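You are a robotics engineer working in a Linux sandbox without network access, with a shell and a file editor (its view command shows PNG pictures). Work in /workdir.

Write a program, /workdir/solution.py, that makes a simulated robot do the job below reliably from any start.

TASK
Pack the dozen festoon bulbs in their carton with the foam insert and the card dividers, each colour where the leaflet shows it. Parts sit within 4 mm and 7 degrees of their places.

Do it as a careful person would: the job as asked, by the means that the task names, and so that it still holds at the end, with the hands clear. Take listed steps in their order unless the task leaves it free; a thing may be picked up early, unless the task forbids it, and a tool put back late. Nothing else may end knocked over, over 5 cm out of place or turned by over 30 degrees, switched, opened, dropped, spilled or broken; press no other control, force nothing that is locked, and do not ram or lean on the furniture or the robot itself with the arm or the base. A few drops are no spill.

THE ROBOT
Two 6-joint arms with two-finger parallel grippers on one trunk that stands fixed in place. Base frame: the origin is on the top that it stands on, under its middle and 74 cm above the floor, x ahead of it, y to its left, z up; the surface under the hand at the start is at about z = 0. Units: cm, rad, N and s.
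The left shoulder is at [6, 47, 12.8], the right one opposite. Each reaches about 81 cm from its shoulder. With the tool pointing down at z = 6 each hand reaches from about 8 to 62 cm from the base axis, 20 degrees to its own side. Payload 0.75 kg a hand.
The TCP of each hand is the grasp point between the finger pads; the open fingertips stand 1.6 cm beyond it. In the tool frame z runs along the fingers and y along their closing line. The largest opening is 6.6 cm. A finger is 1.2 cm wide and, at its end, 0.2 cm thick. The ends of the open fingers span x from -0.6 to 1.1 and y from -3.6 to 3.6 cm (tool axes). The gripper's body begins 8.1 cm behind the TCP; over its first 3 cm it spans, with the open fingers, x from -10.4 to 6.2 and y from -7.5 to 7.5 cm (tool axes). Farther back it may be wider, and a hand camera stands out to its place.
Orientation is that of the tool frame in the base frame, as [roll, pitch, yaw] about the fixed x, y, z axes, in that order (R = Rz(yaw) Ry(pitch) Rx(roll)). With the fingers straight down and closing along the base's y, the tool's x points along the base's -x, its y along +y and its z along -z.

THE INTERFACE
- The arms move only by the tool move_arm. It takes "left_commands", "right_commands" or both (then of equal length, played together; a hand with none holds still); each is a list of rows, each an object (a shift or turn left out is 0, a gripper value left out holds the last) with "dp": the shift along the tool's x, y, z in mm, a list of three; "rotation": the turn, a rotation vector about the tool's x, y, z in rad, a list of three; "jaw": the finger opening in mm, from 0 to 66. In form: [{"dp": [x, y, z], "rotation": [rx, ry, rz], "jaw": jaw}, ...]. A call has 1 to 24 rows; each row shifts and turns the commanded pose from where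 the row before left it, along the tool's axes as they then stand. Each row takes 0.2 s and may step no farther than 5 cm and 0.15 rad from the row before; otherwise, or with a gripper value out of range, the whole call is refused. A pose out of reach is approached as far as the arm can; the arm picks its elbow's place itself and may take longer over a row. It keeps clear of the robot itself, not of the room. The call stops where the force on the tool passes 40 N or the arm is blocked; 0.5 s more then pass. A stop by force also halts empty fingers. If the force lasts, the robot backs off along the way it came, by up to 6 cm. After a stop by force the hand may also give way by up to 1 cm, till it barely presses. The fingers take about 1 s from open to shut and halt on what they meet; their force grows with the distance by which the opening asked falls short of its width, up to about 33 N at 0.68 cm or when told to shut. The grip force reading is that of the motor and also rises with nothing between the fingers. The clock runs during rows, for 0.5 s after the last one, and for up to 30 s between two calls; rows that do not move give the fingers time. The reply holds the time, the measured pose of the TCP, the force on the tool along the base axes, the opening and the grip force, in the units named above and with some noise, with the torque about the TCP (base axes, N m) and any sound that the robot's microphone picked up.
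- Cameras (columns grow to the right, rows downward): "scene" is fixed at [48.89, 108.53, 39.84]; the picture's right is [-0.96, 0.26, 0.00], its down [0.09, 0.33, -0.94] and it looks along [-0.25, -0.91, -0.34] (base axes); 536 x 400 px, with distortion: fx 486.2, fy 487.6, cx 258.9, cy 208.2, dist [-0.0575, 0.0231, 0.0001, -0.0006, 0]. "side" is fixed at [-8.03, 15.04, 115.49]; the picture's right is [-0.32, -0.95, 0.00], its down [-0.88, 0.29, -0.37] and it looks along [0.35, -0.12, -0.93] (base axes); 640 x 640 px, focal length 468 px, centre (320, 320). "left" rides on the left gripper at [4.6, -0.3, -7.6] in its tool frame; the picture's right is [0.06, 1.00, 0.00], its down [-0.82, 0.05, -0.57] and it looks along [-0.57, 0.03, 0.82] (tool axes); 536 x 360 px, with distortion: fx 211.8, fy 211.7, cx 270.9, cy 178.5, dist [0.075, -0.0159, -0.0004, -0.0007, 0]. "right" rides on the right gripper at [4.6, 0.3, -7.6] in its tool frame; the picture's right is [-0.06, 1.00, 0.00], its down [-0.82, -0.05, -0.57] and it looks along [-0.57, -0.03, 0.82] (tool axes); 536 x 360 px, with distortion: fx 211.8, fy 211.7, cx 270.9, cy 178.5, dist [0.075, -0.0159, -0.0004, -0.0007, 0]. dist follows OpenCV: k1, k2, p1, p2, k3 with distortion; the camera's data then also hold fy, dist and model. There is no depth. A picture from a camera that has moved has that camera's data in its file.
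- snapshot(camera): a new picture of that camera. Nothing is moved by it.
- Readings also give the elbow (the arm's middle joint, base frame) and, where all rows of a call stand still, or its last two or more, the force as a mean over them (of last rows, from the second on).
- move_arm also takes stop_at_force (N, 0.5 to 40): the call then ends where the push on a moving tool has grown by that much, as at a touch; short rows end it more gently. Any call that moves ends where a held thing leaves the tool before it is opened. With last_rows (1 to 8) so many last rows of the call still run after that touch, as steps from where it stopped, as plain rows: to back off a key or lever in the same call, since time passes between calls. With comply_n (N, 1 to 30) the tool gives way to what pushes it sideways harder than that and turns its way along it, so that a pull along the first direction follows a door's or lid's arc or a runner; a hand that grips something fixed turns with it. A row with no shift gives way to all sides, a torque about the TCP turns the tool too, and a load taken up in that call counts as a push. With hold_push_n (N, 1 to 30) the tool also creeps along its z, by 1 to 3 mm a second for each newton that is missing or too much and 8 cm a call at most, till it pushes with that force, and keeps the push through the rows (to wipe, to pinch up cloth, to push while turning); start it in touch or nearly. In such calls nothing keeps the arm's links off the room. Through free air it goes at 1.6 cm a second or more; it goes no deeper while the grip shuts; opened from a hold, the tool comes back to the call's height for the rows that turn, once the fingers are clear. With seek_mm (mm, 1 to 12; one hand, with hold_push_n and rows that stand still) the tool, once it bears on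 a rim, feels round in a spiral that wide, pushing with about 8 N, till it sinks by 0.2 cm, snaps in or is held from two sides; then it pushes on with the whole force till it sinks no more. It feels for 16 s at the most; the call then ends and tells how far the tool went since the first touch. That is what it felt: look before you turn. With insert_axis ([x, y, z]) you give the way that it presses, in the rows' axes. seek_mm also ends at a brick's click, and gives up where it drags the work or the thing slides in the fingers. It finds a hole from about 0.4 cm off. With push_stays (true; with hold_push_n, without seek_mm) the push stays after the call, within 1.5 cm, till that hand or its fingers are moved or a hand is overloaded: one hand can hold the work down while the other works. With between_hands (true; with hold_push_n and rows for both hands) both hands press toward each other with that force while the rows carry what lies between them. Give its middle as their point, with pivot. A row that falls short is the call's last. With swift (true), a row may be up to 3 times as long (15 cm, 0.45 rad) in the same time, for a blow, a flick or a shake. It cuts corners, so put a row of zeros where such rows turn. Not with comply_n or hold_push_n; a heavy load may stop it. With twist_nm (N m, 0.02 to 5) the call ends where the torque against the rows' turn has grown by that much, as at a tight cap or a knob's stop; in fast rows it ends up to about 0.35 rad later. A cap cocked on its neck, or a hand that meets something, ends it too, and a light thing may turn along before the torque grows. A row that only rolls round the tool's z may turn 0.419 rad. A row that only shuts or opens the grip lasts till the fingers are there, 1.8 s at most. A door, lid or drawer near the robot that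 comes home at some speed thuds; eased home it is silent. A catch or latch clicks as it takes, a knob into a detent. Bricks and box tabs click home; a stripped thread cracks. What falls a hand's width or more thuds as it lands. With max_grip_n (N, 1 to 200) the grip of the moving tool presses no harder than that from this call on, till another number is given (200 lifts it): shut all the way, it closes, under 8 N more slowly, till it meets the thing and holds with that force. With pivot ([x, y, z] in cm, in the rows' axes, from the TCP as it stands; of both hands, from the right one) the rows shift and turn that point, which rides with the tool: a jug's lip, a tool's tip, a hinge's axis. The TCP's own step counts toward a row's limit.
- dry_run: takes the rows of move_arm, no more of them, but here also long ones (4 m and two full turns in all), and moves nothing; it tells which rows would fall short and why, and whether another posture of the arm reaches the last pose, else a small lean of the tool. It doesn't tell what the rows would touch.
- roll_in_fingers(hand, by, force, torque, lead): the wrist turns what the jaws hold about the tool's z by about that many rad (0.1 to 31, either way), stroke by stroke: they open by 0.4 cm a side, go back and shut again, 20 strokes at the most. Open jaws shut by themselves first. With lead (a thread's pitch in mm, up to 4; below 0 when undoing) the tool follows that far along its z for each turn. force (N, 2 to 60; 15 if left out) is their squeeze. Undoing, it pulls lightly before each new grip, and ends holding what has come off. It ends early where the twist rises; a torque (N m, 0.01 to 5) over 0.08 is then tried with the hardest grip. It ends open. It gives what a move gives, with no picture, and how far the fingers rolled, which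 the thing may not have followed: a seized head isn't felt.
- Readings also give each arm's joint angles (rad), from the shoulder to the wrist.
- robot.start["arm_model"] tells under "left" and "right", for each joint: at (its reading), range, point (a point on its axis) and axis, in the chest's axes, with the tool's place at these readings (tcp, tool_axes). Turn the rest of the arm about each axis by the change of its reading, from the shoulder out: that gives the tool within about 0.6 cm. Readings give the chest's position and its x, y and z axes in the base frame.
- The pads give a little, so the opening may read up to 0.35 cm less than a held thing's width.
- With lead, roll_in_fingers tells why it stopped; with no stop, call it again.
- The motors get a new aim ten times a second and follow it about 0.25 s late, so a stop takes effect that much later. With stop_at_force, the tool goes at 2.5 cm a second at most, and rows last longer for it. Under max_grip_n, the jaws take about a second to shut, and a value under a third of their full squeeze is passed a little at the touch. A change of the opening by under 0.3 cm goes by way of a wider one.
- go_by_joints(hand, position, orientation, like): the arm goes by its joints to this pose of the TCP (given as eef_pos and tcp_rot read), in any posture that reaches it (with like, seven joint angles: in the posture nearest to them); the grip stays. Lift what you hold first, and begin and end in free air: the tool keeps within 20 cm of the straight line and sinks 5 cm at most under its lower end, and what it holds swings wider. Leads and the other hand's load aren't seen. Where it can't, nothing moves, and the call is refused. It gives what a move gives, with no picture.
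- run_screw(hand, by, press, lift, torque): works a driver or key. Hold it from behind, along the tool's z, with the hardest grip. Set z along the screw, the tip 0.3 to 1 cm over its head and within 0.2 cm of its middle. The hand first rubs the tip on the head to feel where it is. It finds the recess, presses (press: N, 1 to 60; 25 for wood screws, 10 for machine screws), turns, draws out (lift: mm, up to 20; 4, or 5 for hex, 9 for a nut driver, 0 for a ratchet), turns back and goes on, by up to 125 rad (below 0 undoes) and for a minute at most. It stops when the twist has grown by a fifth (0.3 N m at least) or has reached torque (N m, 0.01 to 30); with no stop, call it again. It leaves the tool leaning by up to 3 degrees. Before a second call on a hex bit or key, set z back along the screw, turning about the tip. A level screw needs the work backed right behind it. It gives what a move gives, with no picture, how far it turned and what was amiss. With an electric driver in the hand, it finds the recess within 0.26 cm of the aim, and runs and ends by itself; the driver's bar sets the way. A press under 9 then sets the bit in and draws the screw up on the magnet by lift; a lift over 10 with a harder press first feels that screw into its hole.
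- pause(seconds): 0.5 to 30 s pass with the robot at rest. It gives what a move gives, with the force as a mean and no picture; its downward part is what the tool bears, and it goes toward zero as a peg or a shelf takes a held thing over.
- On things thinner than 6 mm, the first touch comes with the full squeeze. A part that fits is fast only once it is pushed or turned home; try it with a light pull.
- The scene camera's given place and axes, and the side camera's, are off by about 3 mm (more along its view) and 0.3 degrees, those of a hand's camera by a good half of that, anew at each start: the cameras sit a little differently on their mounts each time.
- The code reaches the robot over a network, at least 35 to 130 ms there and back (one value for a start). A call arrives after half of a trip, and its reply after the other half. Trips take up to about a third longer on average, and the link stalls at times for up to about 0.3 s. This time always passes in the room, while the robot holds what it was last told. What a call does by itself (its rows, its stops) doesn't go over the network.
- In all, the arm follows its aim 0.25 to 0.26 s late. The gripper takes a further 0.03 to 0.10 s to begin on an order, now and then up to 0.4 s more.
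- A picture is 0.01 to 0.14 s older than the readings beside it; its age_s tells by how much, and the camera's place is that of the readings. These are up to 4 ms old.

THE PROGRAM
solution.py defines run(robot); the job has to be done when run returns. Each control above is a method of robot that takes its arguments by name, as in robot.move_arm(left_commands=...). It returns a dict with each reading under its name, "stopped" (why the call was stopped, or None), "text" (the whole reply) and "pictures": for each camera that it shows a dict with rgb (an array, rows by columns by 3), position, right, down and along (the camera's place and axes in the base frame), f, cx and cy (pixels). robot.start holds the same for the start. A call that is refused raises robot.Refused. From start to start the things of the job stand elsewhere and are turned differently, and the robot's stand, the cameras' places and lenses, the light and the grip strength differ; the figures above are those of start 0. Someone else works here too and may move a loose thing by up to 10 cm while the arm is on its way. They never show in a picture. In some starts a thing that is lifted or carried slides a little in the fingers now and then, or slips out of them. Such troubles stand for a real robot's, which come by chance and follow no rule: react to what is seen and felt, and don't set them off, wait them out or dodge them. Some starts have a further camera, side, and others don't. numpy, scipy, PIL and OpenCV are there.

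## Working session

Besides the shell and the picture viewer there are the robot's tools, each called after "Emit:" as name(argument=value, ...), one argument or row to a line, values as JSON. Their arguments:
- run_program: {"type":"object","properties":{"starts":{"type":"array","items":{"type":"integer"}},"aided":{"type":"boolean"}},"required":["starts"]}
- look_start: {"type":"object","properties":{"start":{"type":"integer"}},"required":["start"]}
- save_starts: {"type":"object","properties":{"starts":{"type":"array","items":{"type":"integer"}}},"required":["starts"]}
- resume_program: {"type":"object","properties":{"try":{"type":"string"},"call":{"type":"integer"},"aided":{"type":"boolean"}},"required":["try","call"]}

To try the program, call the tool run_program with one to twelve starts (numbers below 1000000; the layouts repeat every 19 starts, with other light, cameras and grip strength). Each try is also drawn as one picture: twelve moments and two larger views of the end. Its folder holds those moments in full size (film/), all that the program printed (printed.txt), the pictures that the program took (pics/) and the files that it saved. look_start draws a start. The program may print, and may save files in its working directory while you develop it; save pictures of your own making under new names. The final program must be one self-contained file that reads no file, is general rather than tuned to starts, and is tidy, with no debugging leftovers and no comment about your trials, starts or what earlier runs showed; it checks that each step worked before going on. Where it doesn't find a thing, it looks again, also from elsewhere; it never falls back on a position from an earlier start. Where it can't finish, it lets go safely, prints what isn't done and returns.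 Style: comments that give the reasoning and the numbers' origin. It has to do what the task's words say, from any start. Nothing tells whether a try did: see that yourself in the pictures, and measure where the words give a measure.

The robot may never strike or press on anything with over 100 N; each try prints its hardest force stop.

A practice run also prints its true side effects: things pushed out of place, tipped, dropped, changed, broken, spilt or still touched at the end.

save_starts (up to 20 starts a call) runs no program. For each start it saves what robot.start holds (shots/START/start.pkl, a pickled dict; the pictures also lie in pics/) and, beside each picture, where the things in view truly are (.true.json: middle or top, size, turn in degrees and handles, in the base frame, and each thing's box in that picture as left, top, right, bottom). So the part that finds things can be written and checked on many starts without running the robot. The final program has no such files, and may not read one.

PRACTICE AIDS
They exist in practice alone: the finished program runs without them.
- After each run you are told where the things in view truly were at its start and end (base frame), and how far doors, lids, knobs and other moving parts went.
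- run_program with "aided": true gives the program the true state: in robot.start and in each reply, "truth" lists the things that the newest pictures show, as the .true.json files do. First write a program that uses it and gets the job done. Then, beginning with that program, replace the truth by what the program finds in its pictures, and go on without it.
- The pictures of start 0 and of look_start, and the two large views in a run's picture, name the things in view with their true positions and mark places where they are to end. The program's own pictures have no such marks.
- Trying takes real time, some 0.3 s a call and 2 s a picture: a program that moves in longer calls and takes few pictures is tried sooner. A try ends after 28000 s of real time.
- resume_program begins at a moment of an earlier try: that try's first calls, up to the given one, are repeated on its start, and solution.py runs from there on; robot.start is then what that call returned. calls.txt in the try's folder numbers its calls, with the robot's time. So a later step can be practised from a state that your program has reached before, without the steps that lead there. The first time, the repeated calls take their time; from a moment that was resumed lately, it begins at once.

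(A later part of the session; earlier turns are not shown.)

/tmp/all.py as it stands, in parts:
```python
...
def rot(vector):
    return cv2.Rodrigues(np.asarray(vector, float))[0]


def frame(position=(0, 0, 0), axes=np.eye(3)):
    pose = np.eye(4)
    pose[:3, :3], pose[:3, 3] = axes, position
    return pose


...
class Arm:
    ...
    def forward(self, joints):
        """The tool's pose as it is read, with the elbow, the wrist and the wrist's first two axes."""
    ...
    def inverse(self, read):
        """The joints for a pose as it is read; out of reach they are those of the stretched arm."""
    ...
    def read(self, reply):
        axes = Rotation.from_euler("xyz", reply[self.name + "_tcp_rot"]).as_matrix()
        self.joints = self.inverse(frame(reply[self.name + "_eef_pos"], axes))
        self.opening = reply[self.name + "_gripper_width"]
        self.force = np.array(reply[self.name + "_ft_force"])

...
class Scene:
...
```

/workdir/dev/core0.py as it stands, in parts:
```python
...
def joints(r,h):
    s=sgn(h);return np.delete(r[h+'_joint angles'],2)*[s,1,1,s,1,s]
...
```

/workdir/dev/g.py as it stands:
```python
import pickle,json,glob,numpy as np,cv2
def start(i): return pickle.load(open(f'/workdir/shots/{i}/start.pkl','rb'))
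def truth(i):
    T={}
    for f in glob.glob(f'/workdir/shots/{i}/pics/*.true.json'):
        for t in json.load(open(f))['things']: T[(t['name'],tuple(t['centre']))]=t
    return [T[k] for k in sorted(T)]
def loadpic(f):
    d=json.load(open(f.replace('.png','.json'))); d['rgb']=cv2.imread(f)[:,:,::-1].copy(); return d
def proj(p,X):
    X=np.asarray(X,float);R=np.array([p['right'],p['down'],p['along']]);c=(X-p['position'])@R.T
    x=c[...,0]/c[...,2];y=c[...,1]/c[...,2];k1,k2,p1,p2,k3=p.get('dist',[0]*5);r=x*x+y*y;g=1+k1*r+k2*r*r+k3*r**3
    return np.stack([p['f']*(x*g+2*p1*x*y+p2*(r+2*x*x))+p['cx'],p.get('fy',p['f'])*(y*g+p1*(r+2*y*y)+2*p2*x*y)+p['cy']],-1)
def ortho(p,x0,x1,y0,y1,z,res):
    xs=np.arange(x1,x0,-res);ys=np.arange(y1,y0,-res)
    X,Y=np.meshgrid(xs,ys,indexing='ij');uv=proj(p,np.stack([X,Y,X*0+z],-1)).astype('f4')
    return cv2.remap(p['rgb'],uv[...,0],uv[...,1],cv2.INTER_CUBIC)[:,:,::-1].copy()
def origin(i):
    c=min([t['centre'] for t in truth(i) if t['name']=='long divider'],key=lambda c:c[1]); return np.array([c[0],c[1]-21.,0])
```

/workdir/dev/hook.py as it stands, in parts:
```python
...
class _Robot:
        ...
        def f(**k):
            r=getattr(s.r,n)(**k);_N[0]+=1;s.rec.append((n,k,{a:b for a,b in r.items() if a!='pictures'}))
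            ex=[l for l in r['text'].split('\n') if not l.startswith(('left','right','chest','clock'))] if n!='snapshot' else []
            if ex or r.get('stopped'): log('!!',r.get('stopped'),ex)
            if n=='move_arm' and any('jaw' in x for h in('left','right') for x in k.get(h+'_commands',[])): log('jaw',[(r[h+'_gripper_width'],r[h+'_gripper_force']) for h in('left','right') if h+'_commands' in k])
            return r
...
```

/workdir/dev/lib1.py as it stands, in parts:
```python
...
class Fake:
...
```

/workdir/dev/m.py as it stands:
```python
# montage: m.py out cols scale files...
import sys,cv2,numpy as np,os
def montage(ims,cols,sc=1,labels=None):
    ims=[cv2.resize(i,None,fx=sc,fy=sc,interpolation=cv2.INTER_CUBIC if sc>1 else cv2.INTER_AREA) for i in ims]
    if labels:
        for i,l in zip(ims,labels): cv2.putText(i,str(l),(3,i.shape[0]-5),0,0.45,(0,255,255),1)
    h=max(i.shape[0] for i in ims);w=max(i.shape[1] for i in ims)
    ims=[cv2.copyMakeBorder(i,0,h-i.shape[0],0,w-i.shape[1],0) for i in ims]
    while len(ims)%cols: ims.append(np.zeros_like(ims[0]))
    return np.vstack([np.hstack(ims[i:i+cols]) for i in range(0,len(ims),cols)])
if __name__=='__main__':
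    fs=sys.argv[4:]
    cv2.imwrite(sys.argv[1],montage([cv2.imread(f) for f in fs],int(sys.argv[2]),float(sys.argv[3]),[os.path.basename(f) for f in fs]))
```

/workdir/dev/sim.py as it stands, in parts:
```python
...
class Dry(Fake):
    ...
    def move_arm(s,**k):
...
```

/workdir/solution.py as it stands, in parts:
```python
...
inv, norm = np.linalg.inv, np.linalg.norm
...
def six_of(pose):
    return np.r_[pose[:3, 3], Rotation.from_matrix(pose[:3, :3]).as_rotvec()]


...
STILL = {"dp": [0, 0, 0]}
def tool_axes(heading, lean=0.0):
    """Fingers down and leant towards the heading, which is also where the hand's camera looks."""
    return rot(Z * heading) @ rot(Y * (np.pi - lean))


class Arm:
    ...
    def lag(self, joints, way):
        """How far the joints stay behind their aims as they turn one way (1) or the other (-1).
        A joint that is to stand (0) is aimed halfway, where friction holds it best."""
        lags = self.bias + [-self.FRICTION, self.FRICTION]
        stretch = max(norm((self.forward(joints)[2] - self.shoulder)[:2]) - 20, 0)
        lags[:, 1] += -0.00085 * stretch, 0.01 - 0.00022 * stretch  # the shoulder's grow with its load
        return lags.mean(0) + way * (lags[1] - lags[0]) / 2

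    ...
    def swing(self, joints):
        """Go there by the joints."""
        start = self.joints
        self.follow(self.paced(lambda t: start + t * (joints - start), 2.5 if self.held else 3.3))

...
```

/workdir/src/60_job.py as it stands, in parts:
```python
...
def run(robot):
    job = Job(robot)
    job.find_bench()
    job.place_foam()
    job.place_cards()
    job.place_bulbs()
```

Emit:
run_program(
  starts=[3,0],
  aided=true,
)

```text
start 3: the program ran to its end; ended at 369 s after 300 calls; force stops 1, the hardest at 40 N; side effects: cross strip is still touched; picture: runs/011_start3/film.png
truly, at the start (base frame, cm): foam insert middle [37.1, 46.6, 1.3], turned -174.0 degrees; long divider middle [36.0, 19.6, 3.5], turned 0.0 degrees; long divider middle [36.0, 16.0, 3.5], turned 0.0 degrees; short divider middle [36.0, 30.4, 3.0], turned 0.0 degrees; short divider middle [36.0, 26.8, 3.0], turned 0.0 degrees; short divider middle [36.0, 23.2, 3.0], turned 0.0 degrees; red festoon bulb middle [29.0, -45.9, 3.9], turned -60.0 degrees; yellow festoon bulb middle [58.9, -34.7, 3.9], turned -159.0 degrees; green festoon bulb middle [18.6, -39.0, 3.9], turned -175.0 degrees; blue festoon bulb middle [61.0, -46.7, 3.9], turned 162.0 degrees; green festoon bulb middle [18.3, 2.3, 3.9], turned 58.0 degrees; blue festoon bulb middle [47.7, -32.0, 4.3], turned -35.0 degrees; red festoon bulb middle [44.2, -50.7, 3.9], turned 73.0 degrees; yellow festoon bulb middle [10.6, -21.4, 3.9], turned -110.0 degrees; yellow festoon bulb middle [34.1, -24.8, 4.3], turned 106.0 degrees; red festoon bulb middle [27.3, -24.8, 4.3], turned 153.0 degrees
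truly, at the end (base frame, cm): foam insert middle [35.8, -1.9, 1.7], turned 90.0 degrees; long divider middle [33.0, -2.2, 7.8], turned -90.0 degrees; long divider middle [38.8, -1.9, 4.6], turned -90.0 degrees; short divider middle [36.0, 30.4, 3.0], turned 0.0 degrees; short divider middle [36.0, 26.8, 3.0], turned 0.0 degrees; short divider middle [36.4, -7.9, 11.7], turned 2.0 degrees; red festoon bulb middle [29.0, -45.9, 3.9], turned -60.0 degrees; yellow festoon bulb middle [58.9, -34.7, 3.9], turned -159.0 degrees; green festoon bulb middle [18.6, -39.0, 3.9], turned -175.0 degrees; blue festoon bulb middle [61.0, -46.7, 3.9], turned 162.0 degrees; green festoon bulb middle [18.3, 2.3, 3.9], turned 58.0 degrees; blue festoon bulb middle [47.7, -32.0, 4.3], turned -35.0 degrees; red festoon bulb middle [44.2, -50.7, 3.9], turned 73.0 degrees; yellow festoon bulb middle [10.6, -21.4, 3.9], turned -110.0 degrees; yellow festoon bulb middle [34.1, -24.8, 4.3], turned 106.0 degrees; red festoon bulb middle [27.3, -24.8, 4.3], turned 153.0 degrees
self.paced(lambda t: self.solve(start @ small_move(t * change)), pace), free)
    ~~~~~~~~~~~^^^^^^^^^^^^^^^^^^^^^^^^^^^^^^^^^^^^^^^^^^^^^^^^^^^^^^^^^^^^^^^^^^^^^^^^^^^^^^
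  File "solution.py", line 1415, in _fo
    _follow(self,path,*a,**k);log('  mv',self.name,len(path),'dq',(path[-1]-self.joints)*1e3,'dp',self.forward(path[-1])[0][:3,3]-self.forward(self.joints)[0][:3,3],'F',self.force,'w',self.opening)
    ~~~~~~~^^^^^^^^^^^^^^^^^^
  File "solution.py", line 807, in follow
    self.send(rows + [STILL] * (len(rows) > 2))
    ~~~~~~~~~^^^^^^^^^^^^^^^^^^^^^^^^^^^^^^^^^^
  File "solution.py", line 780, in send
    raise Trouble(f"the {self.name} arm was stopped: {reply['stopped']}")
<run_path>.Trouble: the right arm was stopped: stopped in row 2 (right hand): the force on the tool passed its limit at 40 N (the readings are from after the stop); the commanded pose is now the measured one

calls 300 real 470 s

start 0: the program ran to its end; ended at 1184 s after 776 calls; force stops 0; side effects: none; picture: runs/011_start0/film.png
truly, at the start (base frame, cm): foam insert middle [38.5, 52.2, 1.3], turned 163.0 degrees; long divider middle [31.0, 24.6, 3.5], turned 0.0 degrees; long divider middle [31.0, 21.0, 3.5], turned 0.0 degrees; short divider middle [31.0, 35.4, 3.0], turned 0.0 degrees; short divider middle [31.0, 31.8, 3.0], turned 0.0 degrees; short divider middle [31.0, 28.2, 3.0], turned 0.0 degrees; red festoon bulb middle [22.3, -34.2, 4.3], turned 90.0 degrees; yellow festoon bulb middle [20.8, -43.0, 3.9], turned 1.0 degrees; green festoon bulb middle [41.5, -43.0, 3.9], turned 172.0 degrees; blue festoon bulb middle [55.9, -23.5, 3.9], turned 120.0 degrees; green festoon bulb middle [10.7, -7.8, 3.9], turned 179.0 degrees; blue festoon bulb middle [47.3, -32.6, 3.9], turned 39.0 degrees; red festoon bulb middle [33.3, -44.3, 3.9], turned 79.0 degrees; yellow festoon bulb middle [5.2, -30.0, 3.9], turned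 -33.0 degrees; yellow festoon bulb middle [7.4, -15.5, 3.9], turned -114.0 degrees; red festoon bulb middle [15.8, 9.6, 3.9], turned -91.0 degrees
truly, at the end (base frame, cm): foam insert middle [31.1, 3.0, 1.7], turned -90.0 degrees; long divider middle [28.1, 3.0, 4.6], turned -90.0 degrees; long divider middle [34.2, 3.0, 4.6], turned -90.0 degrees; short divider middle [31.2, 9.1, 5.1], turned 0.0 degrees; short divider middle [31.2, 3.0, 5.1], turned 0.0 degrees; short divider middle [31.2, -3.1, 5.1], turned 0.0 degrees; red festoon bulb middle [37.2, 12.1, 4.3], turned -102.0 degrees; yellow festoon bulb middle [20.8, -43.0, 3.9], turned 1.0 degrees; green festoon bulb middle [25.0, -6.1, 4.3], turned 34.0 degrees; blue festoon bulb middle [25.0, -0.2, 4.3], turned 146.0 degrees; green festoon bulb middle [31.1, 12.1, 4.3], turned -1.0 degrees; blue festoon bulb middle [37.2, -6.2, 4.3], turned -20.0 degrees; red festoon bulb middle [31.2, -0.2, 4.3], turned 124.0 degrees; yellow festoon bulb middle [31.1, -6.3, 4.3], turned 29.0 degrees; yellow festoon bulb middle [37.2, 6.0, 4.3], turned 144.0 degrees; red festoon bulb middle [25.1, 5.9, 4.3], turned -1.0 degrees
[np.int64(0), np.int64(1), np.int64(2), np.int64(3), np.int64(2), np.int64(3), np.int64(0), np.int64(1), np.int64(1), np.int64(0), np.int64(3), np.int64(2)] 12
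no plan 1 [-6.08  9.27  5.95]
calls 776 real 1236 s
```

```bash
cd /workdir; grep -n "> move_card" runs/011_start3/log.txt; awk '/> move_card/{n++} n==2' runs/011_start3/log.txt | cut -c1-170
```

```text
82:48 > move_card left long divider 2.9 t=71
168:98 > move_card left long divider 2.9 t=137
265:164 > move_card left short divider 7.3 t=222
352:216 > move_card right short divider 7.3 t=310
98 > move_card left long divider 2.9 t=137
98 > watch right 0.8 t=137
98 > take left long divider 1.6 20 1.7 t=137
98 > travel left t=137
100 mv left 26 dq [-1.3 -0.95 -6.36 1.49 2.48 -5.59] dp [0.06 -0.12 0.24] F [4.1 -5.3 1.6] w 6.6
101 FIT le ca95 lo85 sh95 sh89 sh59 fo100 | left -5.78 21.85 15.59 / 179.9 16.9 179.5 d[-0.08 0.02 0.05] 0.1
102 mv left 7 dq [1.43 2.08 0.88 0.45 -3.26 7.03] dp [0.05 0.01 -0.09] F [-0.6 -1.1 3.7] w 6.6
102 steer 1 miss [0.04 0.01 -0.09] max 0.10 F [-0.6 -1.1 3.7]
103 FIT le ca100 lo92 sh98 sh96 sh54 fo100 | left -3.85 21.60 9.80 / -179.9 17.2 -179.7 d[-0.03 -0.01 -0.02] 0.0
104 mv left 1 dq [2.01 1.95 -2.54 -2.02 2.42 6.5 ] dp [0.06 0.02 -0.01] F [0.6 -0.6 2.8] w 6.6
104 steer 1 miss [0.05 0.02 -0.01] max 0.05 F [0.6 -0.6 2.8]
105 jaw [(1.58, 0.0)]
106 mv left 2 dq [7.83 3.33 -2.54 -6.03 -0.5 6.13] dp [0.19 0.12 -0.08] F [0.1 -0.3 3.3] w 1.58
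107 mv left 1 dq [-0.4 -1.78 1.88 2.47 -5.33 -2.32] dp [0.02 -0.05 0.04] F [-0.6 0.7 -1.1] w 1.58
108 mv left 1 dq [-1.39 0.48 -0.23 1.27 -3.46 -0.38] dp [0. -0.1 0. ] F [-1.3 0.7 -0.9] w 1.58
109 mv left 1 dq [-3.32 0.68 -0.8 8.01 6.68 -12.46] dp [-0.03 0.06 0.01] F [-1. -0.8 -1.2] w 1.58
109 steer 4 miss [-0.03 0.07 -0.05] max 0.09 F [-1. -0.8 -1.2]
110 FIT le lo98 sh100 sh100 | left -2.65 21.55 6.24 / -179.6 17.2 179.8 d[0. -0.01 -0.01] 0.0
111 mv left 1 dq [-0.78 0.14 1.8 0.03 1.43 2.51] dp [-0.07 0.06 -0.06] F [0. 0.2 -1.4] w 1.58
112 mv left 1 dq [0.28 0.09 -0.12 -2.18 4.37 2.35] dp [-0.05 0.07 -0.02] F [-1.7 1. -1.2] w 1.58
113 mv left 1 dq [-0.4 0.25 0.06 0.19 4.19 -0.59] dp [-0.04 0.07 -0.02] F [0. -1.2 -0.5] w 1.58
114 mv left 1 dq [-1.07 -0.23 0.18 3.47 -7.07 -4.17] dp [0.06 -0.14 0.04] F [-2.1 2.7 -1.6] w 1.58
115 mv left 1 dq [0.19 -0.91 0.48 -4.38 4.03 5.38] dp [-0.08 0.06 -0.01] F [1.7 -0.6 0. ] w 1.58
116 mv left 1 dq [-1.78 -0.03 0.59 5.65 -5.2 -6.38] dp [0.05 -0.09 0.02] F [-1.9 2.9 -1.5] w 1.58
117 mv left 1 dq [0.94 -0.6 0.94 -2.62 -7.05 2.64] dp [0.03 -0.09 0. ] F [-1.5 3.3 -0.5] w 1.58
118 mv left 1 dq [0.25 0.76 0.03 -1.58 6.13 1.25] dp [-0.06 0.11 -0.06] F [0.4 1. 0.1] w 1.58
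119 mv left 1 dq [-0.7 0.14 0.08 1.66 6.45 -2.83] dp [-0.05 0.11 -0.02] F [-0.7 0.1 -1. ] w 1.58
120 mv left 1 dq [-3.16 0.38 -0.66 1.79 6.94 -4.18] dp [-0.11 0.03 -0.01] F [1.7 -1.5 -1.2] w 1.58
120 steer 10 miss [-0.13 0.03 -0.09] max 0.16 F [1.7 -1.5 -1.2]
121 jaw [(0.21, 18.7)]
122 FIT le lo100 | long 0.08 21.67 0.87 / -0.3 0.4 0.0 d[-0. 0.05 0.05] 0.5
123 mv left 7 dq [1.06 -0.53 2.08 -3.73 -3.86 0.25] dp [-0.03 -0.01 -0.05] F [0.3 -0.2 -3.9] w 0.21
124 mv left 7 dq [0.22 2.57 -5.07 2.91 -0.59 1.68] dp [0.14 -0.09 0.09] F [-0.1 0.6 -3.9] w 0.21
124 > insert left 1.9 1.6 t=160
124 > travel left t=160
125 mv left 13 dq [-0.07 -3.16 3.76 -2.49 -7.81 5.13] dp [-0.02 -0.07 0.05] F [-4.4 5.9 -3.8] w 0.21
126 mv left 13 dq [1.61 -0.75 -0.57 -7.61 -0.86 6.47] dp [-0.03 -0.05 0.08] F [-4.2 7.4 -2.1] w 0.21
126 > track left t=167
128 FIT le+ri ca84 tr80 lo60 lo89 sh56 sh55 sh47 fo97 | long -2.97 0.31 10.41 / 0.2 0.2 -89.9 d[0.01 0.25 -0.09] 0.2
128 FIT le+ri ca84 tr77 lo58 lo83 sh56 sh55 sh50 fo97 | long -2.93 0.36 10.36 / 0.4 0.1 -89.9 d[0.05 0.3 -0.14] 0.3
128 > lower left 9.2 t=169
129 mv left 1 dq [-2.2 1.21 0.51 2.01 -1.31 -4.66] dp [-0.06 -0.05 -0.08] F [-0.1 -1.3 3.5] w 0.21
129 steer 1 miss [-0.06 -0.04 -0.08] max 0.11 F [-0.1 -1.3 3.5]
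129 steer 0 miss [-0.06 -0.04 -0.08] max 0.11 F [-0.1 -1.3 3.5]
129 steer 0 miss [-0.06 -0.04 -0.08] max 0.11 F [-0.1 -1.3 3.5]
129 > track left t=171
131 FIT le+ri ca83 tr69 lo65 lo79 sh65 sh64 sh50 fo98 | long -2.98 0.04 9.26 / -0.0 -0.1 -90.1 d[0.01 -0. -0.03] 0.0
131 FIT le+ri ca83 tr69 lo65 lo80 sh65 sh64 sh50 fo97 | long -2.98 0.04 9.25 / 0.0 -0.1 -90.1 d[0.01 -0.01 -0.03] 0.1
132 mv left 1 dq [0.18 -0.11 -0.32 -2.2 0.27 -1.14] dp [-0.02 -0.02 0.02] F [-1.8 2.8 0.6] w 0.21
133 mv left 1 dq [0.25 1.79 -0.44 2.42 -3.15 -3.66] dp [0.09 -0.03 -0.07] F [-3.2 4.7 -2.8] w 0.21
134 mv left 1 dq [0.31 -0.97 2.5 -5.78 -1.01 5.7 ] dp [-0.09 -0.02 -0.02] F [0.8 -2.7 0.5] w 0.21
135 mv left 1 dq [-0.62 0.1 0.77 4.51 0. -2.8 ] dp [0.03 0.04 -0.04] F [-3.1 4. -2. ] w 0.21
136 mv left 1 dq [0.24 -0.44 1.06 0.93 -1.55 1. ] dp [0.03 0.01 -0.01] F [0.2 -1.6 0.1] w 0.21
137 mv left 1 dq [0.01 1.62 -2.24 -1.54 4.79 0.2 ] dp [-0.05 0.02 -0.03] F [-1.7 2.6 0.8] w 0.21
138 mv left 1 dq [0.08 -1.6 1.94 -2.19 -1.12 -0.39] dp [-0.04 0. 0.03] F [-1.7 4.5 -2.6] w 0.21
139 mv left 1 dq [-0.22 0.21 0.19 -0.4 -0.36 -1.74] dp [-0.01 -0.01 -0.02] F [-0.1 -1.8 0.3] w 0.21
140 mv left 1 dq [0.45 -0.52 0.9 0.14 -0.71 -1.06] dp [0.02 0.02 -0. ] F [1.6 -1.7 0. ] w 0.21
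140 steer 9 miss [-0.01 0.03 0.01] max 0.05 F [1.6 -1.7 0. ]
140 > lower left 8.1 t=182
141 mv left 1 dq [-1.03 0.71 8.48 2.69 -1.13 -2.14] dp [-0.1 0.15 -0.34] F [3.4 -3.7 3. ] w 0.21
141 steer 1 miss [-0.13 0.17 -0.36] max 0.49 F [3.4 -3.7 3. ]
142 mv left 1 dq [0.44 -0.41 0.32 -0.21 1.84 1.16] dp [-0.01 0.05 0. ] F [4.7 -6.6 2.5] w 0.21
142 steer 1 miss [-0.02 0.03 -0.07] max 0.10 F [4.7 -6.6 2.5]
142 steer 0 miss [-0.02 0.03 -0.07] max 0.10 F [4.7 -6.6 2.5]
142 > lower left 3.5 t=184
143 mv left 5 dq [-2.47 15.12 -0.46 1.96 -3.1 2.02] dp [-0.08 -0.06 -0.79] F [1. 1.3 15.3] w 0.21
143 steer 1 miss [-0.11 -0. -0.81] max 0.96 F [1. 1.3 15.3]
143 > track left t=188
145 FIT le+ri ca71 tr69 lo65 lo24 sh63 sh73 sh50 fo94 | long -2.92 0.13 4.35 / 0.3 -0.5 -89.8 d[0.02 0.12 0.04] 0.2
145 FIT le+ri ca72 tr72 lo74 lo75 sh63 sh73 sh50 fo96 | long -3.00 -0.94 5.28 / -0.7 -15.8 -89.8 d[-0.06 -0.95 0.97] 15.2
146 mv left 5 dq [-1.09 14.1 10.87 -1.55 -5.88 0.34] dp [-0.17 0.13 -1.1 ] F [-6.4 12.5 12.7] w 0.22
147 mv left 1 dq [-0.28 14.6 8.48 -0.91 -1.34 1.24] dp [-0.14 0.19 -1.06] F [1.6 -1.8 25.5] w 0.22
148 mv left 1 dq [-0.14 16.36 4.88 -0.65 2.76 0.61] dp [-0.13 0.2 -1.05] F [-3.9 8.1 21.4] w 0.21
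149 mv left 1 dq [0.68 15.75 5.02 -1.81 1.51 1.5 ] dp [-0.1 0.19 -1.02] F [1.4 -1.7 25.7] w 0.21
150 mv left 1 dq [1.42 17.72 0.1 -2.6 5.05 0.56] dp [-0.06 0.17 -0.98] F [3.4 -6.2 27.4] w 0.22
151 mv left 1 dq [0.32 13.67 7.04 1.46 -2.75 0.36] dp [-0.04 0.17 -0.96] F [-3.9 9.1 17.1] w 0.21
152 mv left 1 dq [0.14 13.71 6.63 1.3 -2.45 2.23] dp [-0.05 0.16 -0.95] F [3.4 -3.6 26.9] w 0.21
153 mv left 1 dq [-0.08 13.32 5.64 1.47 -0.96 0.06] dp [-0.06 0.16 -0.9 ] F [3.4 -6.5 27.2] w 0.22
154 mv left 1 dq [-0.09 16.49 -0.94 0. 5.25 -0.06] dp [-0.07 0.13 -0.88] F [-2.4 4.4 20.1] w 0.21
155 mv left 1 dq [0.28 15.87 0.27 -0.56 3.37 0.3 ] dp [-0.06 0.12 -0.88] F [-2.4 5.2 19.9] w 0.21
155 steer 10 miss [-0.09 0.21 -0.92] max 1.13 F [-2.4 5.2 19.9]
155 > lower left 2.4 t=206
156 mv left 2 dq [1.06 25.11 -4.08 -1.51 3.66 -0.99] dp [-0.02 0.1 -1.25] F [-1.4 0.8 22.2] w 0.26
156 steer 1 miss [-0.09 0.2 -1.28] max 1.55 F [-1.4 0.8 22.2]
156 > lower left 1.9 t=208
157 mv left 2 dq [0.38 27.91 -1.33 -1.02 -2.56 2.51] dp [-0.03 0.05 -1.48] F [2. -3.1 26. ] w 0.29
157 steer 1 miss [-0.11 0.15 -1.51] max 1.77 F [2. -3.1 26. ]
157 > track left t=209
159 FIT le+ri ca75 tr53 lo71 lo31 sh60 sh76 sh56 fo92 | long -3.01 -0.03 3.36 / 0.7 -1.2 -89.9 d[-0.06 0.11 -0.05] 0.0
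159 FIT le+ri ca75 tr53 lo71 lo35 sh60 sh76 sh56 fo92 | long -3.01 -0.03 3.36 / 0.7 -1.2 -89.9 d[-0.06 0.11 -0.05] 0.0
160 jaw [(1.65, 0.1)]
161 mv left 12 dq [-0.09 -31.86 -2.92 2.73 -1.66 -7.92] dp [0.06 -0.01 1.8 ] F [-5.5 11.5 -3.5] w 1.65
162 jaw [(6.6, 0.0)]
164 FIT le+ri ca76 tr52 lo80 lo38 sh77 sh81 sh50 fo91 | left -3.57 3.08 13.80 / -178.7 -2.6 89.6 d[-0.04 0.09 -0.02] 0.2
164 long divider [0. -0. -0. -0. 0. -0.]
164 > choose left short divider 1.6 t=222
164 > choose left short divider 1.6 t=222
```

View /workdir/runs/011_start0/film.png

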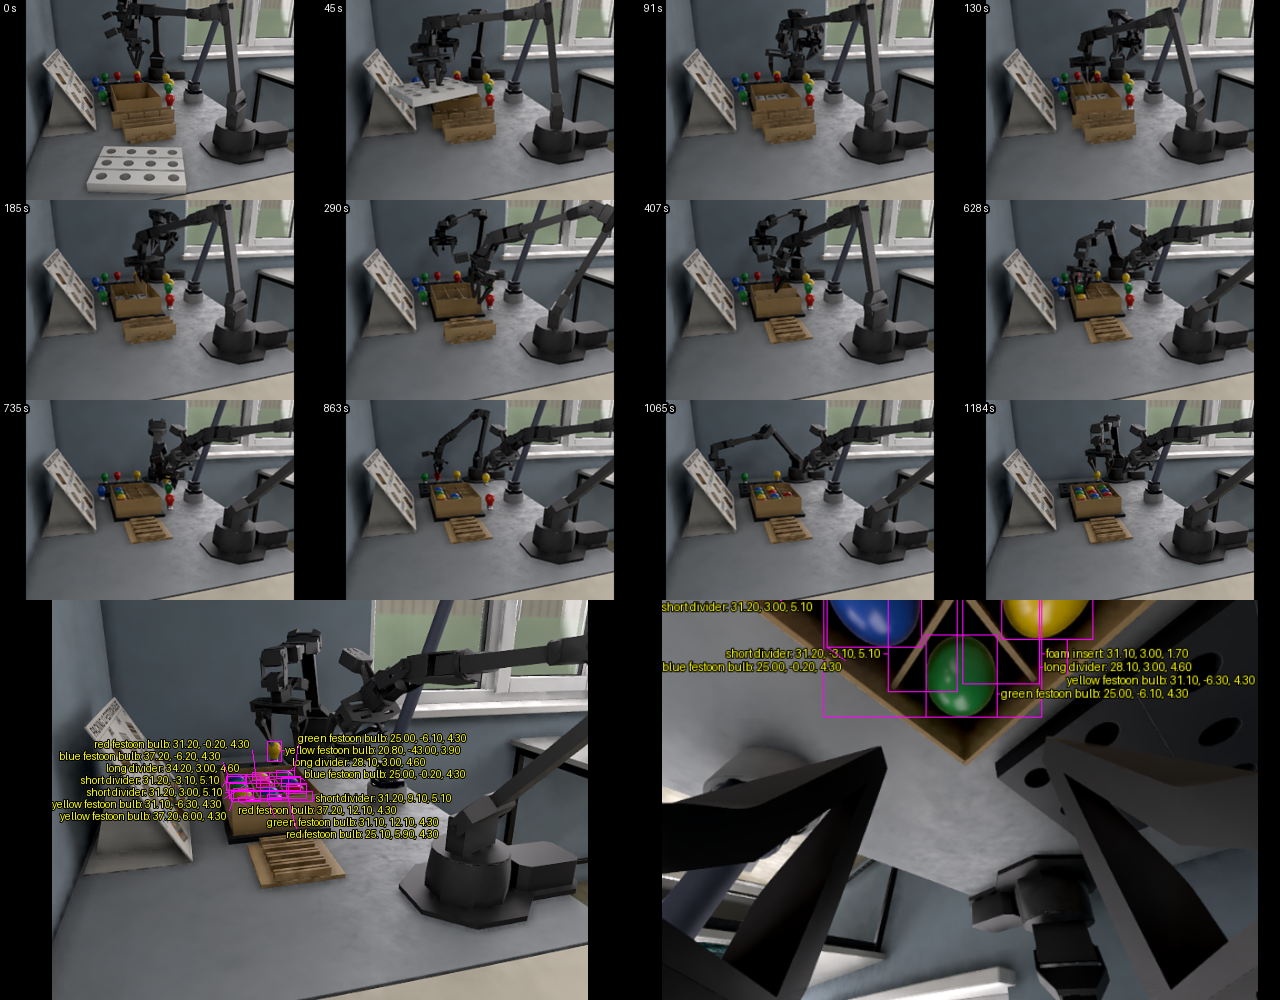

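```bash
cd /workdir; python3 dev/m.py /tmp/m.png 2 0.7 runs/011_start3/o0131_{left,right}.jpg runs/011_start3/o0145_{left,right}.jpg
cd dev; cat > t10.py <<'EOF'
from lib1 import *
def series(run,hand):
    i=int(run.split('start')[1]);S=Scene(Fake(i));arm=getattr(S,hand);rec=pickle.load(open(f'../runs/{run}/rec.pkl','rb'))
    T=arm.forward(arm.joints)[0];out=[]
    for n,k,r in rec:
        if n!='move_arm' or hand+'_commands' not in k: continue
        q0=arm.joints.copy();Ts=[T]
        for row in k[hand+'_commands']:
            T=T@frame(np.array(row.get('dp',[0,0,0]))/10,rot(row.get('rotation',[0,0,0])));Ts.append(T)
        arm.read(r);q=arm.joints.copy();P=arm.forward(q)[0]
        if r['stopped']: T=P;continue
        J=np.array([np.r_[(arm.forward(q+d)[0][:3,3]-P[:3,3])/100,Rotation.from_matrix(arm.forward(q+d)[0][:3,:3]@P[:3,:3].T).as_rotvec()] for d in 1e-6*np.eye(6)]).T/1e-6
        out.append(dict(q0=q0,q=q,aim=arm.inverse(T),Ts=Ts,tau=-J.T@np.r_[r[hand+'_ft_force'],r[hand+'_ft_torque']],w=arm.opening,F=arm.force,qr=np.delete(r[hand+'_joint angles'],2)))
    return arm,out
if __name__=='__main__':
    arm,o=series('011_start3','left');np.set_printoptions(precision=1,floatmode='fixed',sign=' ')
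    k=[n for n,x in enumerate(o) if abs(x['w']-1.58)<.03][-75:]
    for n in k[:26]:
        x=o[n];f=lambda v,s='%6.1f':''.join(s%a for a in v)
        print(len(x['Ts'])-1,'da',f((x['aim']-o[n-1]['aim'])*1e3),'|dq',f((x['q']-x['q0'])*1e3),'|lag',f((x['aim']-x['q'])*1e3),'|tau',f(x['tau'],'%6.2f'))
EOF
python3 t10.py
```

```text
3 da    0.0   0.0   0.0   0.0   0.0   0.0 |dq    0.1   3.1   0.1   0.7   0.4   7.3 |lag    3.0  15.3   2.2   1.8  -2.3   2.6 |tau  -0.16  0.89  0.99 -0.17  0.14  0.01
2 da   17.6  51.1  16.7  14.7 -67.8 -13.6 |dq   10.4  45.6  18.1  19.2 -66.7 -18.4 |lag   10.1  20.8   0.8  -2.7  -3.3   7.4 |tau  -0.05  1.13  0.90 -0.09 -0.04  0.05
1 da    2.0 -16.8  -5.0   0.4   3.2   0.5 |dq    5.5   1.8  -1.9  -2.5   5.3   2.3 |lag    6.6   2.3  -2.4   0.2  -5.5   5.7 |tau  -0.06 -0.52 -0.68  0.09 -0.25  0.02
1 da   -1.3   1.8  -1.5  -1.0  -5.7   0.9 |dq    1.4  -0.5   0.2  -1.3  -1.3   0.4 |lag    3.9   4.5  -4.1   0.5  -9.8   6.2 |tau   0.17 -0.51 -0.81  0.14 -0.33 -0.02
1 da    0.6  -0.5   0.2  -0.5  -3.1   0.2 |dq    3.3  -0.7   0.8  -8.0 -11.2  12.5 |lag    1.1   4.7  -4.7   8.0  -1.7  -6.1 |tau   0.43 -0.61 -0.48  0.20 -0.13  0.01
1 da    1.3  -0.7   0.7  -3.2   7.5   5.0 |dq    0.8  -0.1  -1.8  -0.0   2.8  -2.5 |lag    1.6   4.2  -2.3   4.8   3.0   1.4 |tau  -0.03 -0.49 -0.40  0.03 -0.01 -0.00
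1 da    0.3  -0.2  -1.5  -4.3   3.6   5.1 |dq   -0.3  -0.1   0.1  -0.1  -0.2   0.8 |lag    2.2   4.1  -3.9   0.6   6.8   5.8 |tau   0.27 -0.41 -0.82  0.17 -0.16 -0.01
1 da   -0.1  -0.1   0.1   2.9   2.6  -3.9 |dq    0.4  -0.2  -0.1  -0.2   0.2   0.6 |lag    1.7   4.3  -3.7   3.7   9.3   1.2 |tau   0.40  0.00  0.33  0.05  0.35 -0.03
1 da    0.2  -0.2  -0.0  -4.3   2.5   0.2 |dq    1.1   0.2  -0.2  -5.7  11.3   4.2 |lag    0.8   3.8  -3.6   5.0   0.5  -2.7 |tau  -0.08 -0.67 -1.51  0.13 -0.52 -0.02
1 da    0.4   0.2  -0.2   0.6 -10.6   1.7 |dq   -0.2   0.9  -0.5   4.4 -11.5  -5.4 |lag    1.4   3.1  -3.3   1.3   1.4   4.3 |tau  -0.48 -0.12  0.31 -0.10 -0.02  0.09
1 da   -0.1   0.9  -0.4  -3.5   8.9   6.4 |dq    1.8   0.0  -0.6  -8.9   9.8  12.0 |lag   -0.4   4.0  -3.1   6.7   0.6  -1.2 |tau  -0.20 -0.60 -1.45  0.12 -0.50  0.01
1 da    0.7   0.0  -0.5  -0.3  -9.1  -0.4 |dq   -0.9   0.6  -0.9   2.6   1.9  -2.6 |lag    1.2   3.4  -2.6   3.8 -10.4   1.0 |tau  -0.51 -0.54 -1.52  0.02 -0.86  0.00
1 da   -0.4   0.6  -0.8   1.0  -2.4  -1.1 |dq   -0.2  -0.8  -0.0   1.6 -11.3  -1.2 |lag    1.1   4.8  -3.3   3.3  -1.5   1.2 |tau  -0.51 -0.21 -0.39 -0.05 -0.39  0.06
1 da   -0.1  -0.8  -0.0   0.6  10.2  -0.5 |dq    0.7  -0.1  -0.1  -1.7   0.2   2.8 |lag    0.3   4.1  -3.3   5.6   8.5  -2.1 |tau   0.27 -0.29 -0.34  0.08  0.05 -0.06
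1 da    0.3  -0.1  -0.1  -0.7   3.7   1.1 |dq    3.2  -0.4   0.7  -1.8  -0.7   4.2 |lag   -2.6   4.4  -4.0   6.7  12.9  -5.2 |tau  -0.08 -0.26  0.50 -0.08  0.42  0.02
3 da    0.0   0.0   0.0   0.0   0.0   0.0 |dq    0.2  -1.7   1.3   4.5  -2.0  -3.0 |lag    1.3   1.3   0.9   5.5  -4.8   1.0 |tau  -0.30 -0.11  0.66 -0.17  0.32 -0.01
2 da   20.1  71.9  11.7   0.8 -58.9   7.9 |dq   18.0  51.5   9.0   0.9 -58.0   6.6 |lag    3.4  21.7   3.6   5.4  -5.6   2.3 |tau   0.24  0.89  0.79  0.01  0.06  0.04
1 da   -1.7 -18.8  -2.4   2.8  -4.7  -3.1 |dq    1.3   3.3  -1.8  -4.6  -1.1   2.5 |lag    0.4  -0.4   3.0  12.8  -9.2  -3.4 |tau   0.20 -0.79 -1.37  0.19 -0.54 -0.02
1 da    0.5 -18.6  -1.5  -1.9   4.1   1.0 |dq    1.4  -4.5   1.2  -0.6  -3.1   3.4 |lag   -0.4 -14.5   0.4  11.5  -2.0  -5.8 |tau   0.20 -1.06 -0.17  0.14  0.35  0.02
```

View /tmp/m.png

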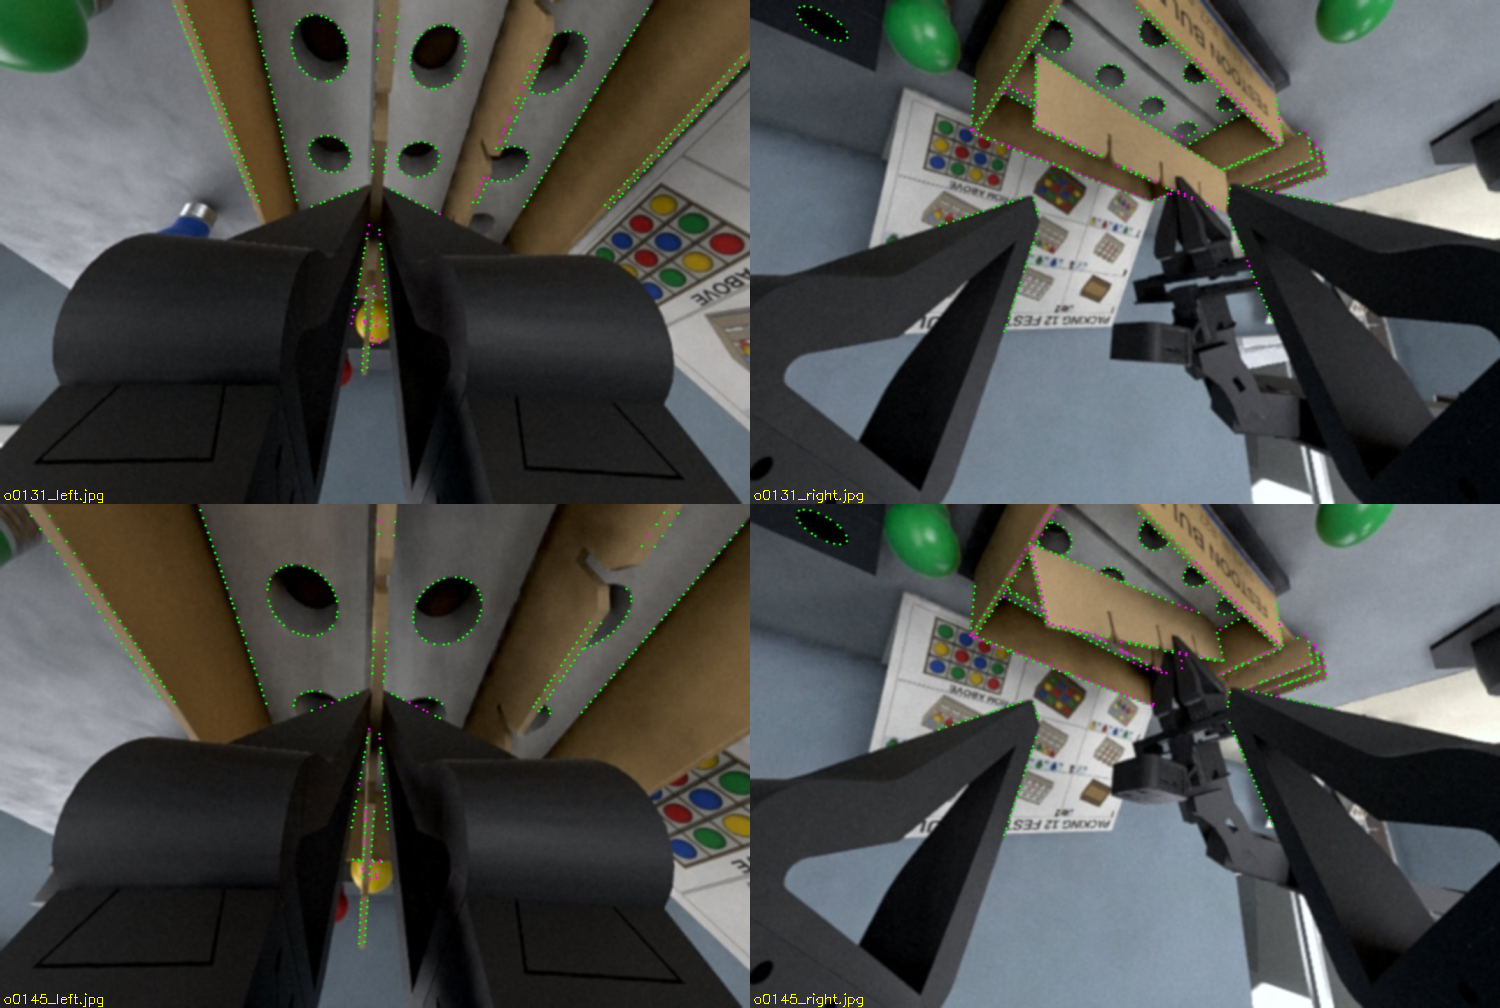

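```bash
cd /workdir; cat src/*.py > solution.py; cat >> solution.py <<'EOF'

import pickle
def run(robot):
    job = Scene(robot); arm = job.left; out = []
    def go(aims, tag, still=0):
        rows = []
        for aim in aims:
            step = six_of(inv(arm.forward(arm.aim)[0]) @ arm.forward(aim)[0]); arm.aim = aim.copy()
            rows.append({"dp": (10 * step[:3]).tolist(), "rotation": step[3:].tolist()})
        r = robot.move_arm(left_commands=rows + [STILL] * still); arm.read(r)
        out.append((tag, [a.copy() for a in aims], arm.joints.copy(), r['left_ft_force'], r['left_ft_torque'], r['clock']))
    arm.swing(arm.inverse(frame([33, 5, 18], tool_axes(-1.57, 0.3))))
    a0 = arm.joints + arm.lag(arm.joints, 0); E = np.eye(6) * 1e-3
    go([a0], 'start')
    for j in (4, 0, 3):
        for v in list(range(2, 25, 2)) + list(range(22, -1, -2)):
            go([a0 + v * E[j] * (0.4 if j == 0 else 1)], f'ramp{j}')
    for j in (4,):
        for v in list(range(2, 25, 2)) + list(range(22, -1, -2)):
            go([a0 + v * E[j] + 60 * E[5], a0 + v * E[j]], f'roll{j}')
        for v in list(range(2, 25, 2)) + list(range(22, -1, -2)):
            go([a0 + v * E[j] + 8 * E[1], a0 + v * E[j]], f'sh{j}')
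    for j in (1, 2):
        for v in list(range(4, 49, 4)) + list(range(44, -49, -4)):
            go([a0 + v * E[j] * (1 if j == 1 else .5)], f'ramp{j}')
    pickle.dump(out, open('out.pkl', 'wb'))
EOF
```

```text
(no output)
```

Emit:
run_program(
  starts=[3],
  aided=true,
)

```text
start 3: the program ran to its end; ended at 165 s after 195 calls; force stops 0; side effects: none; picture: runs/012_start3/film.png
truly, at the start (base frame, cm): foam insert middle [37.1, 46.6, 1.3], turned -174.0 degrees; long divider middle [36.0, 19.6, 3.5], turned 0.0 degrees; long divider middle [36.0, 16.0, 3.5], turned 0.0 degrees; short divider middle [36.0, 30.4, 3.0], turned 0.0 degrees; short divider middle [36.0, 26.8, 3.0], turned 0.0 degrees; short divider middle [36.0, 23.2, 3.0], turned 0.0 degrees; red festoon bulb middle [29.0, -45.9, 3.9], turned -60.0 degrees; yellow festoon bulb middle [58.9, -34.7, 3.9], turned -159.0 degrees; green festoon bulb middle [18.6, -39.0, 3.9], turned -175.0 degrees; blue festoon bulb middle [61.0, -46.7, 3.9], turned 162.0 degrees; green festoon bulb middle [18.3, 2.3, 3.9], turned 58.0 degrees; blue festoon bulb middle [47.7, -32.0, 4.3], turned -35.0 degrees; red festoon bulb middle [44.2, -50.7, 3.9], turned 73.0 degrees; yellow festoon bulb middle [10.6, -21.4, 3.9], turned -110.0 degrees; yellow festoon bulb middle [34.1, -24.8, 4.3], turned 106.0 degrees; red festoon bulb middle [27.3, -24.8, 4.3], turned 153.0 degrees
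truly, at the end (base frame, cm): foam insert middle [37.1, 46.6, 1.3], turned -174.0 degrees; long divider middle [36.0, 19.6, 3.5], turned 0.0 degrees; long divider middle [36.0, 16.0, 3.5], turned 0.0 degrees; short divider middle [36.0, 30.4, 3.0], turned 0.0 degrees; short divider middle [36.0, 26.8, 3.0], turned 0.0 degrees; short divider middle [36.0, 23.2, 3.0], turned 0.0 degrees; red festoon bulb middle [29.0, -45.9, 3.9], turned -60.0 degrees; yellow festoon bulb middle [58.9, -34.7, 3.9], turned -159.0 degrees; green festoon bulb middle [18.6, -39.0, 3.9], turned -175.0 degrees; blue festoon bulb middle [61.0, -46.7, 3.9], turned 162.0 degrees; green festoon bulb middle [18.3, 2.3, 3.9], turned 58.0 degrees; blue festoon bulb middle [47.7, -32.0, 4.3], turned -35.0 degrees; red festoon bulb middle [44.2, -50.7, 3.9], turned 73.0 degrees; yellow festoon bulb middle [10.6, -21.4, 3.9], turned -110.0 degrees; yellow festoon bulb middle [34.1, -24.8, 4.3], turned 106.0 degrees; red festoon bulb middle [27.3, -24.8, 4.3], turned 153.0 degrees
```

```bash
cd /workdir; python3 - <<'EOF'
import pickle,numpy as np,glob
o=pickle.load(open(sorted(glob.glob('runs/*/out.pkl'))[-1],'rb'));a0=o[0][1][0]
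for tag in dict.fromkeys(x[0] for x in o[1:]):
    j=int(tag[-1]);xs=[x for x in o if x[0]==tag];print(tag)
    print('  aim',' '.join('%.0f'%((x[1][-1]-a0)[j]*1e3) for x in xs))
    for k in range(6):
        v=np.array([(x[2]-a0)[k]*1e3 for x in xs])
        if k==j or np.ptp(v)>3: print('  q%d '%k,' '.join('%.1f'%a if k==j else '%.0f'%a for a in v))
EOF
```

```text
ramp4
  aim 2 4 6 8 10 12 14 16 18 20 22 24 22 20 18 16 14 12 10 8 6 4 2 0
  q0  -0 -0 -0 0 0 0 0 -0 -2 -2 -2 -2 -2 -3 -3 -2 -2 -2 -1 -1 -2 -2 -1 -1
  q1  7 7 6 6 6 6 5 5 6 7 6 5 5 4 4 4 4 5 3 4 3 3 3 3
  q2  2 2 3 6 5 5 8 7 6 4 4 6 6 7 6 6 6 4 4 3 4 5 5 4
  q3  2 2 2 1 1 1 1 2 4 4 4 5 5 5 5 0 0 0 -1 -1 1 1 1 1
  q4  -2.4 -2.4 -2.6 -2.2 2.0 1.9 0.6 2.5 15.9 18.4 19.0 16.8 16.8 16.0 16.7 15.6 16.0 17.2 14.6 15.1 2.4 1.8 2.1 2.6
  q5  -0 -0 -0 1 1 0 1 2 -4 -2 -2 -3 -3 -4 -4 -3 -3 -4 -3 -3 -2 -2 -2 -1
ramp0
  aim 1 2 2 3 4 5 6 6 7 8 9 10 9 8 7 6 6 5 4 3 2 2 1 0
  q0  -0.2 -0.2 -0.3 0.3 0.9 4.4 4.5 3.6 3.9 4.0 4.0 6.4 6.6 5.9 6.0 6.2 5.8 5.8 5.7 5.7 3.9 2.3 2.4 0.8
  q1  3 3 2 3 3 4 3 3 3 2 2 2 2 1 1 1 1 0 0 1 1 1 1 1
  q2  5 5 5 3 3 2 3 10 10 10 10 11 10 11 11 10 9 10 9 8 6 5 7 5
  q3  -2 -2 -0 -0 -1 -1 -1 -0 -0 -0 -0 -1 -1 1 1 1 1 1 1 1 3 4 2 3
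  q4  2 2 1 2 3 3 3 -7 -7 -7 -7 -7 -6 -7 -7 -6 -6 -6 -5 -4 -2 -1 -3 -2
  q5  0 0 2 2 3 6 6 2 3 3 3 4 4 3 3 3 3 3 3 2 -0 -2 -1 -2
ramp3
  aim 2 4 6 8 10 12 14 16 18 20 22 24 22 20 18 16 14 12 10 8 6 4 2 0
  q2  4 5 5 4 4 4 3 3 3 0 1 -0 0 -0 -1 -0 -0 -0 -1 -0 0 0 0 -4
  q3  3.1 3.1 3.1 3.1 10.1 11.4 11.2 11.2 12.3 19.4 20.5 20.6 20.6 20.6 21.0 17.3 17.3 17.2 12.5 11.0 11.5 7.9 4.6 1.5
  q4  -1 -1 -1 -1 2 1 2 2 1 4 2 2 3 3 3 2 2 2 4 2 1 1 1 5
  q5  -3 -2 -3 -3 -1 0 1 1 3 5 4 4 4 4 2 1 1 1 3 4 2 2 5 3
roll4
  aim 2 4 6 8 10 12 14 16 18 20 22 24 22 20 18 16 14 12 10 8 6 4 2 0
  q2  -2 -2 -1 0 4 7 4 4 4 3 2 3 5 5 6 6 5 5 4 3 4 4 4 3
  q3  2 1 -1 -1 2 1 1 1 2 1 0 3 2 1 2 1 1 2 1 1 2 -1 0 1
  q4  3.9 3.9 3.9 4.9 6.8 6.8 13.0 13.1 17.6 18.2 22.5 23.2 19.2 18.9 16.7 17.1 16.5 13.8 9.4 10.5 5.7 4.6 4.3 2.0
  q5  4 7 8 6 3 5 1 2 5 3 6 4 5 4 5 11 7 0 5 5 5 10 6 5
sh4
  aim 2 4 6 8 10 12 14 16 18 20 22 24 22 20 18 16 14 12 10 8 6 4 2 0
  q2  3 2 3 4 1 3 2 6 6 6 7 9 6 4 4 1 4 3 3 3 4 3 5 4
  q3  2 3 -2 -1 0 0 -1 1 1 0 1 2 2 1 1 3 -3 -1 -1 -2 -2 -1 -1 0
  q4  1.2 3.5 6.7 8.3 10.9 10.3 14.5 13.8 13.8 16.4 18.3 19.1 19.4 21.5 21.9 15.3 13.2 14.8 12.2 11.6 6.7 4.1 0.2 -2.0
ramp1
  aim 4 8 12 16 20 24 28 32 36 40 44 48 44 40 36 32 28 24 20 16 12 8 4 0 -4 -8 -12 -16 -20 -24 -28 -32 -36 -40 -44 -48
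  q0  -1 -1 -1 -0 -1 -1 -1 -1 -1 -1 0 -1 -1 -1 -1 -2 -2 -3 -3 -3 -3 -2 -2 -1 -3 -1 0 -1 -0 -0 -1 -0 -1 -0 -0 -0
  q1  -0.8 -0.8 -0.8 1.7 2.7 10.4 13.0 12.8 20.1 22.6 28.3 29.2 29.6 30.1 30.3 30.2 29.1 29.5 29.4 29.7 29.6 26.3 25.6 21.9 15.0 10.2 8.6 3.2 1.2 1.1 -10.4 -11.8 -16.0 -18.6 -22.0 -24.4
  q2  4 5 5 3 3 5 2 3 4 6 4 4 5 2 1 1 2 2 1 1 0 0 1 0 0 0 1 2 3 2 0 2 1 3 2 -1
  q3  0 0 0 -2 -1 -1 -0 -1 1 -0 -2 -0 -0 -1 1 2 2 2 2 2 3 2 1 1 3 -3 -3 -3 -4 -4 -2 -4 -3 -3 -3 -2
  q4  -2 -2 -2 -2 -2 -3 1 -0 1 -1 0 1 0 4 2 2 3 4 4 5 5 4 3 7 6 7 6 5 5 6 5 3 5 4 6 9
  q5  -0 0 0 2 1 1 0 1 0 2 2 1 1 3 1 -0 -1 -1 -1 -1 -2 0 1 1 -0 0 2 2 2 2 1 2 1 2 2 2
ramp2
  aim 2 4 6 8 10 12 14 16 18 20 22 24 22 20 18 16 14 12 10 8 6 4 2 0 -2 -4 -6 -8 -10 -12 -14 -16 -18 -20 -22 -24
  q1  -17 -13 -13 -13 -14 -13 -12 -13 -12 -12 -12 -11 -11 -11 -10 -10 -10 -9 -10 -9 -10 -10 -10 -9 -9 -10 -9 -9 -8 -10 -9 -9 -9 -8 -9 -9
  q2  0.1 0.1 1.8 4.9 9.9 10.2 13.8 21.9 21.0 22.1 21.9 20.7 21.5 20.8 19.8 18.6 18.0 17.0 16.3 11.0 10.2 9.4 5.7 4.8 4.2 4.4 -0.4 -1.8 -3.2 -5.3 -9.4 -9.9 -10.8 -17.3 -16.3 -17.4
  q3  -2 -3 -4 -4 -3 -3 -4 -2 -3 -3 -3 -2 -2 -1 -3 -3 -3 -3 -1 -2 -2 -2 -2 -0 -0 0 -1 -1 -1 -2 -3 -3 -3 -1 -0 -0
  q4  5 6 5 4 3 2 5 -2 4 3 3 5 4 5 7 8 9 9 9 8 7 7 8 7 7 5 6 7 8 5 6 6 7 8 6 7
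  q5  1 2 2 2 3 3 3 1 1 2 2 1 1 1 2 4 4 4 3 2 3 3 3 2 2 1 2 2 2 2 4 4 4 3 3 3
```

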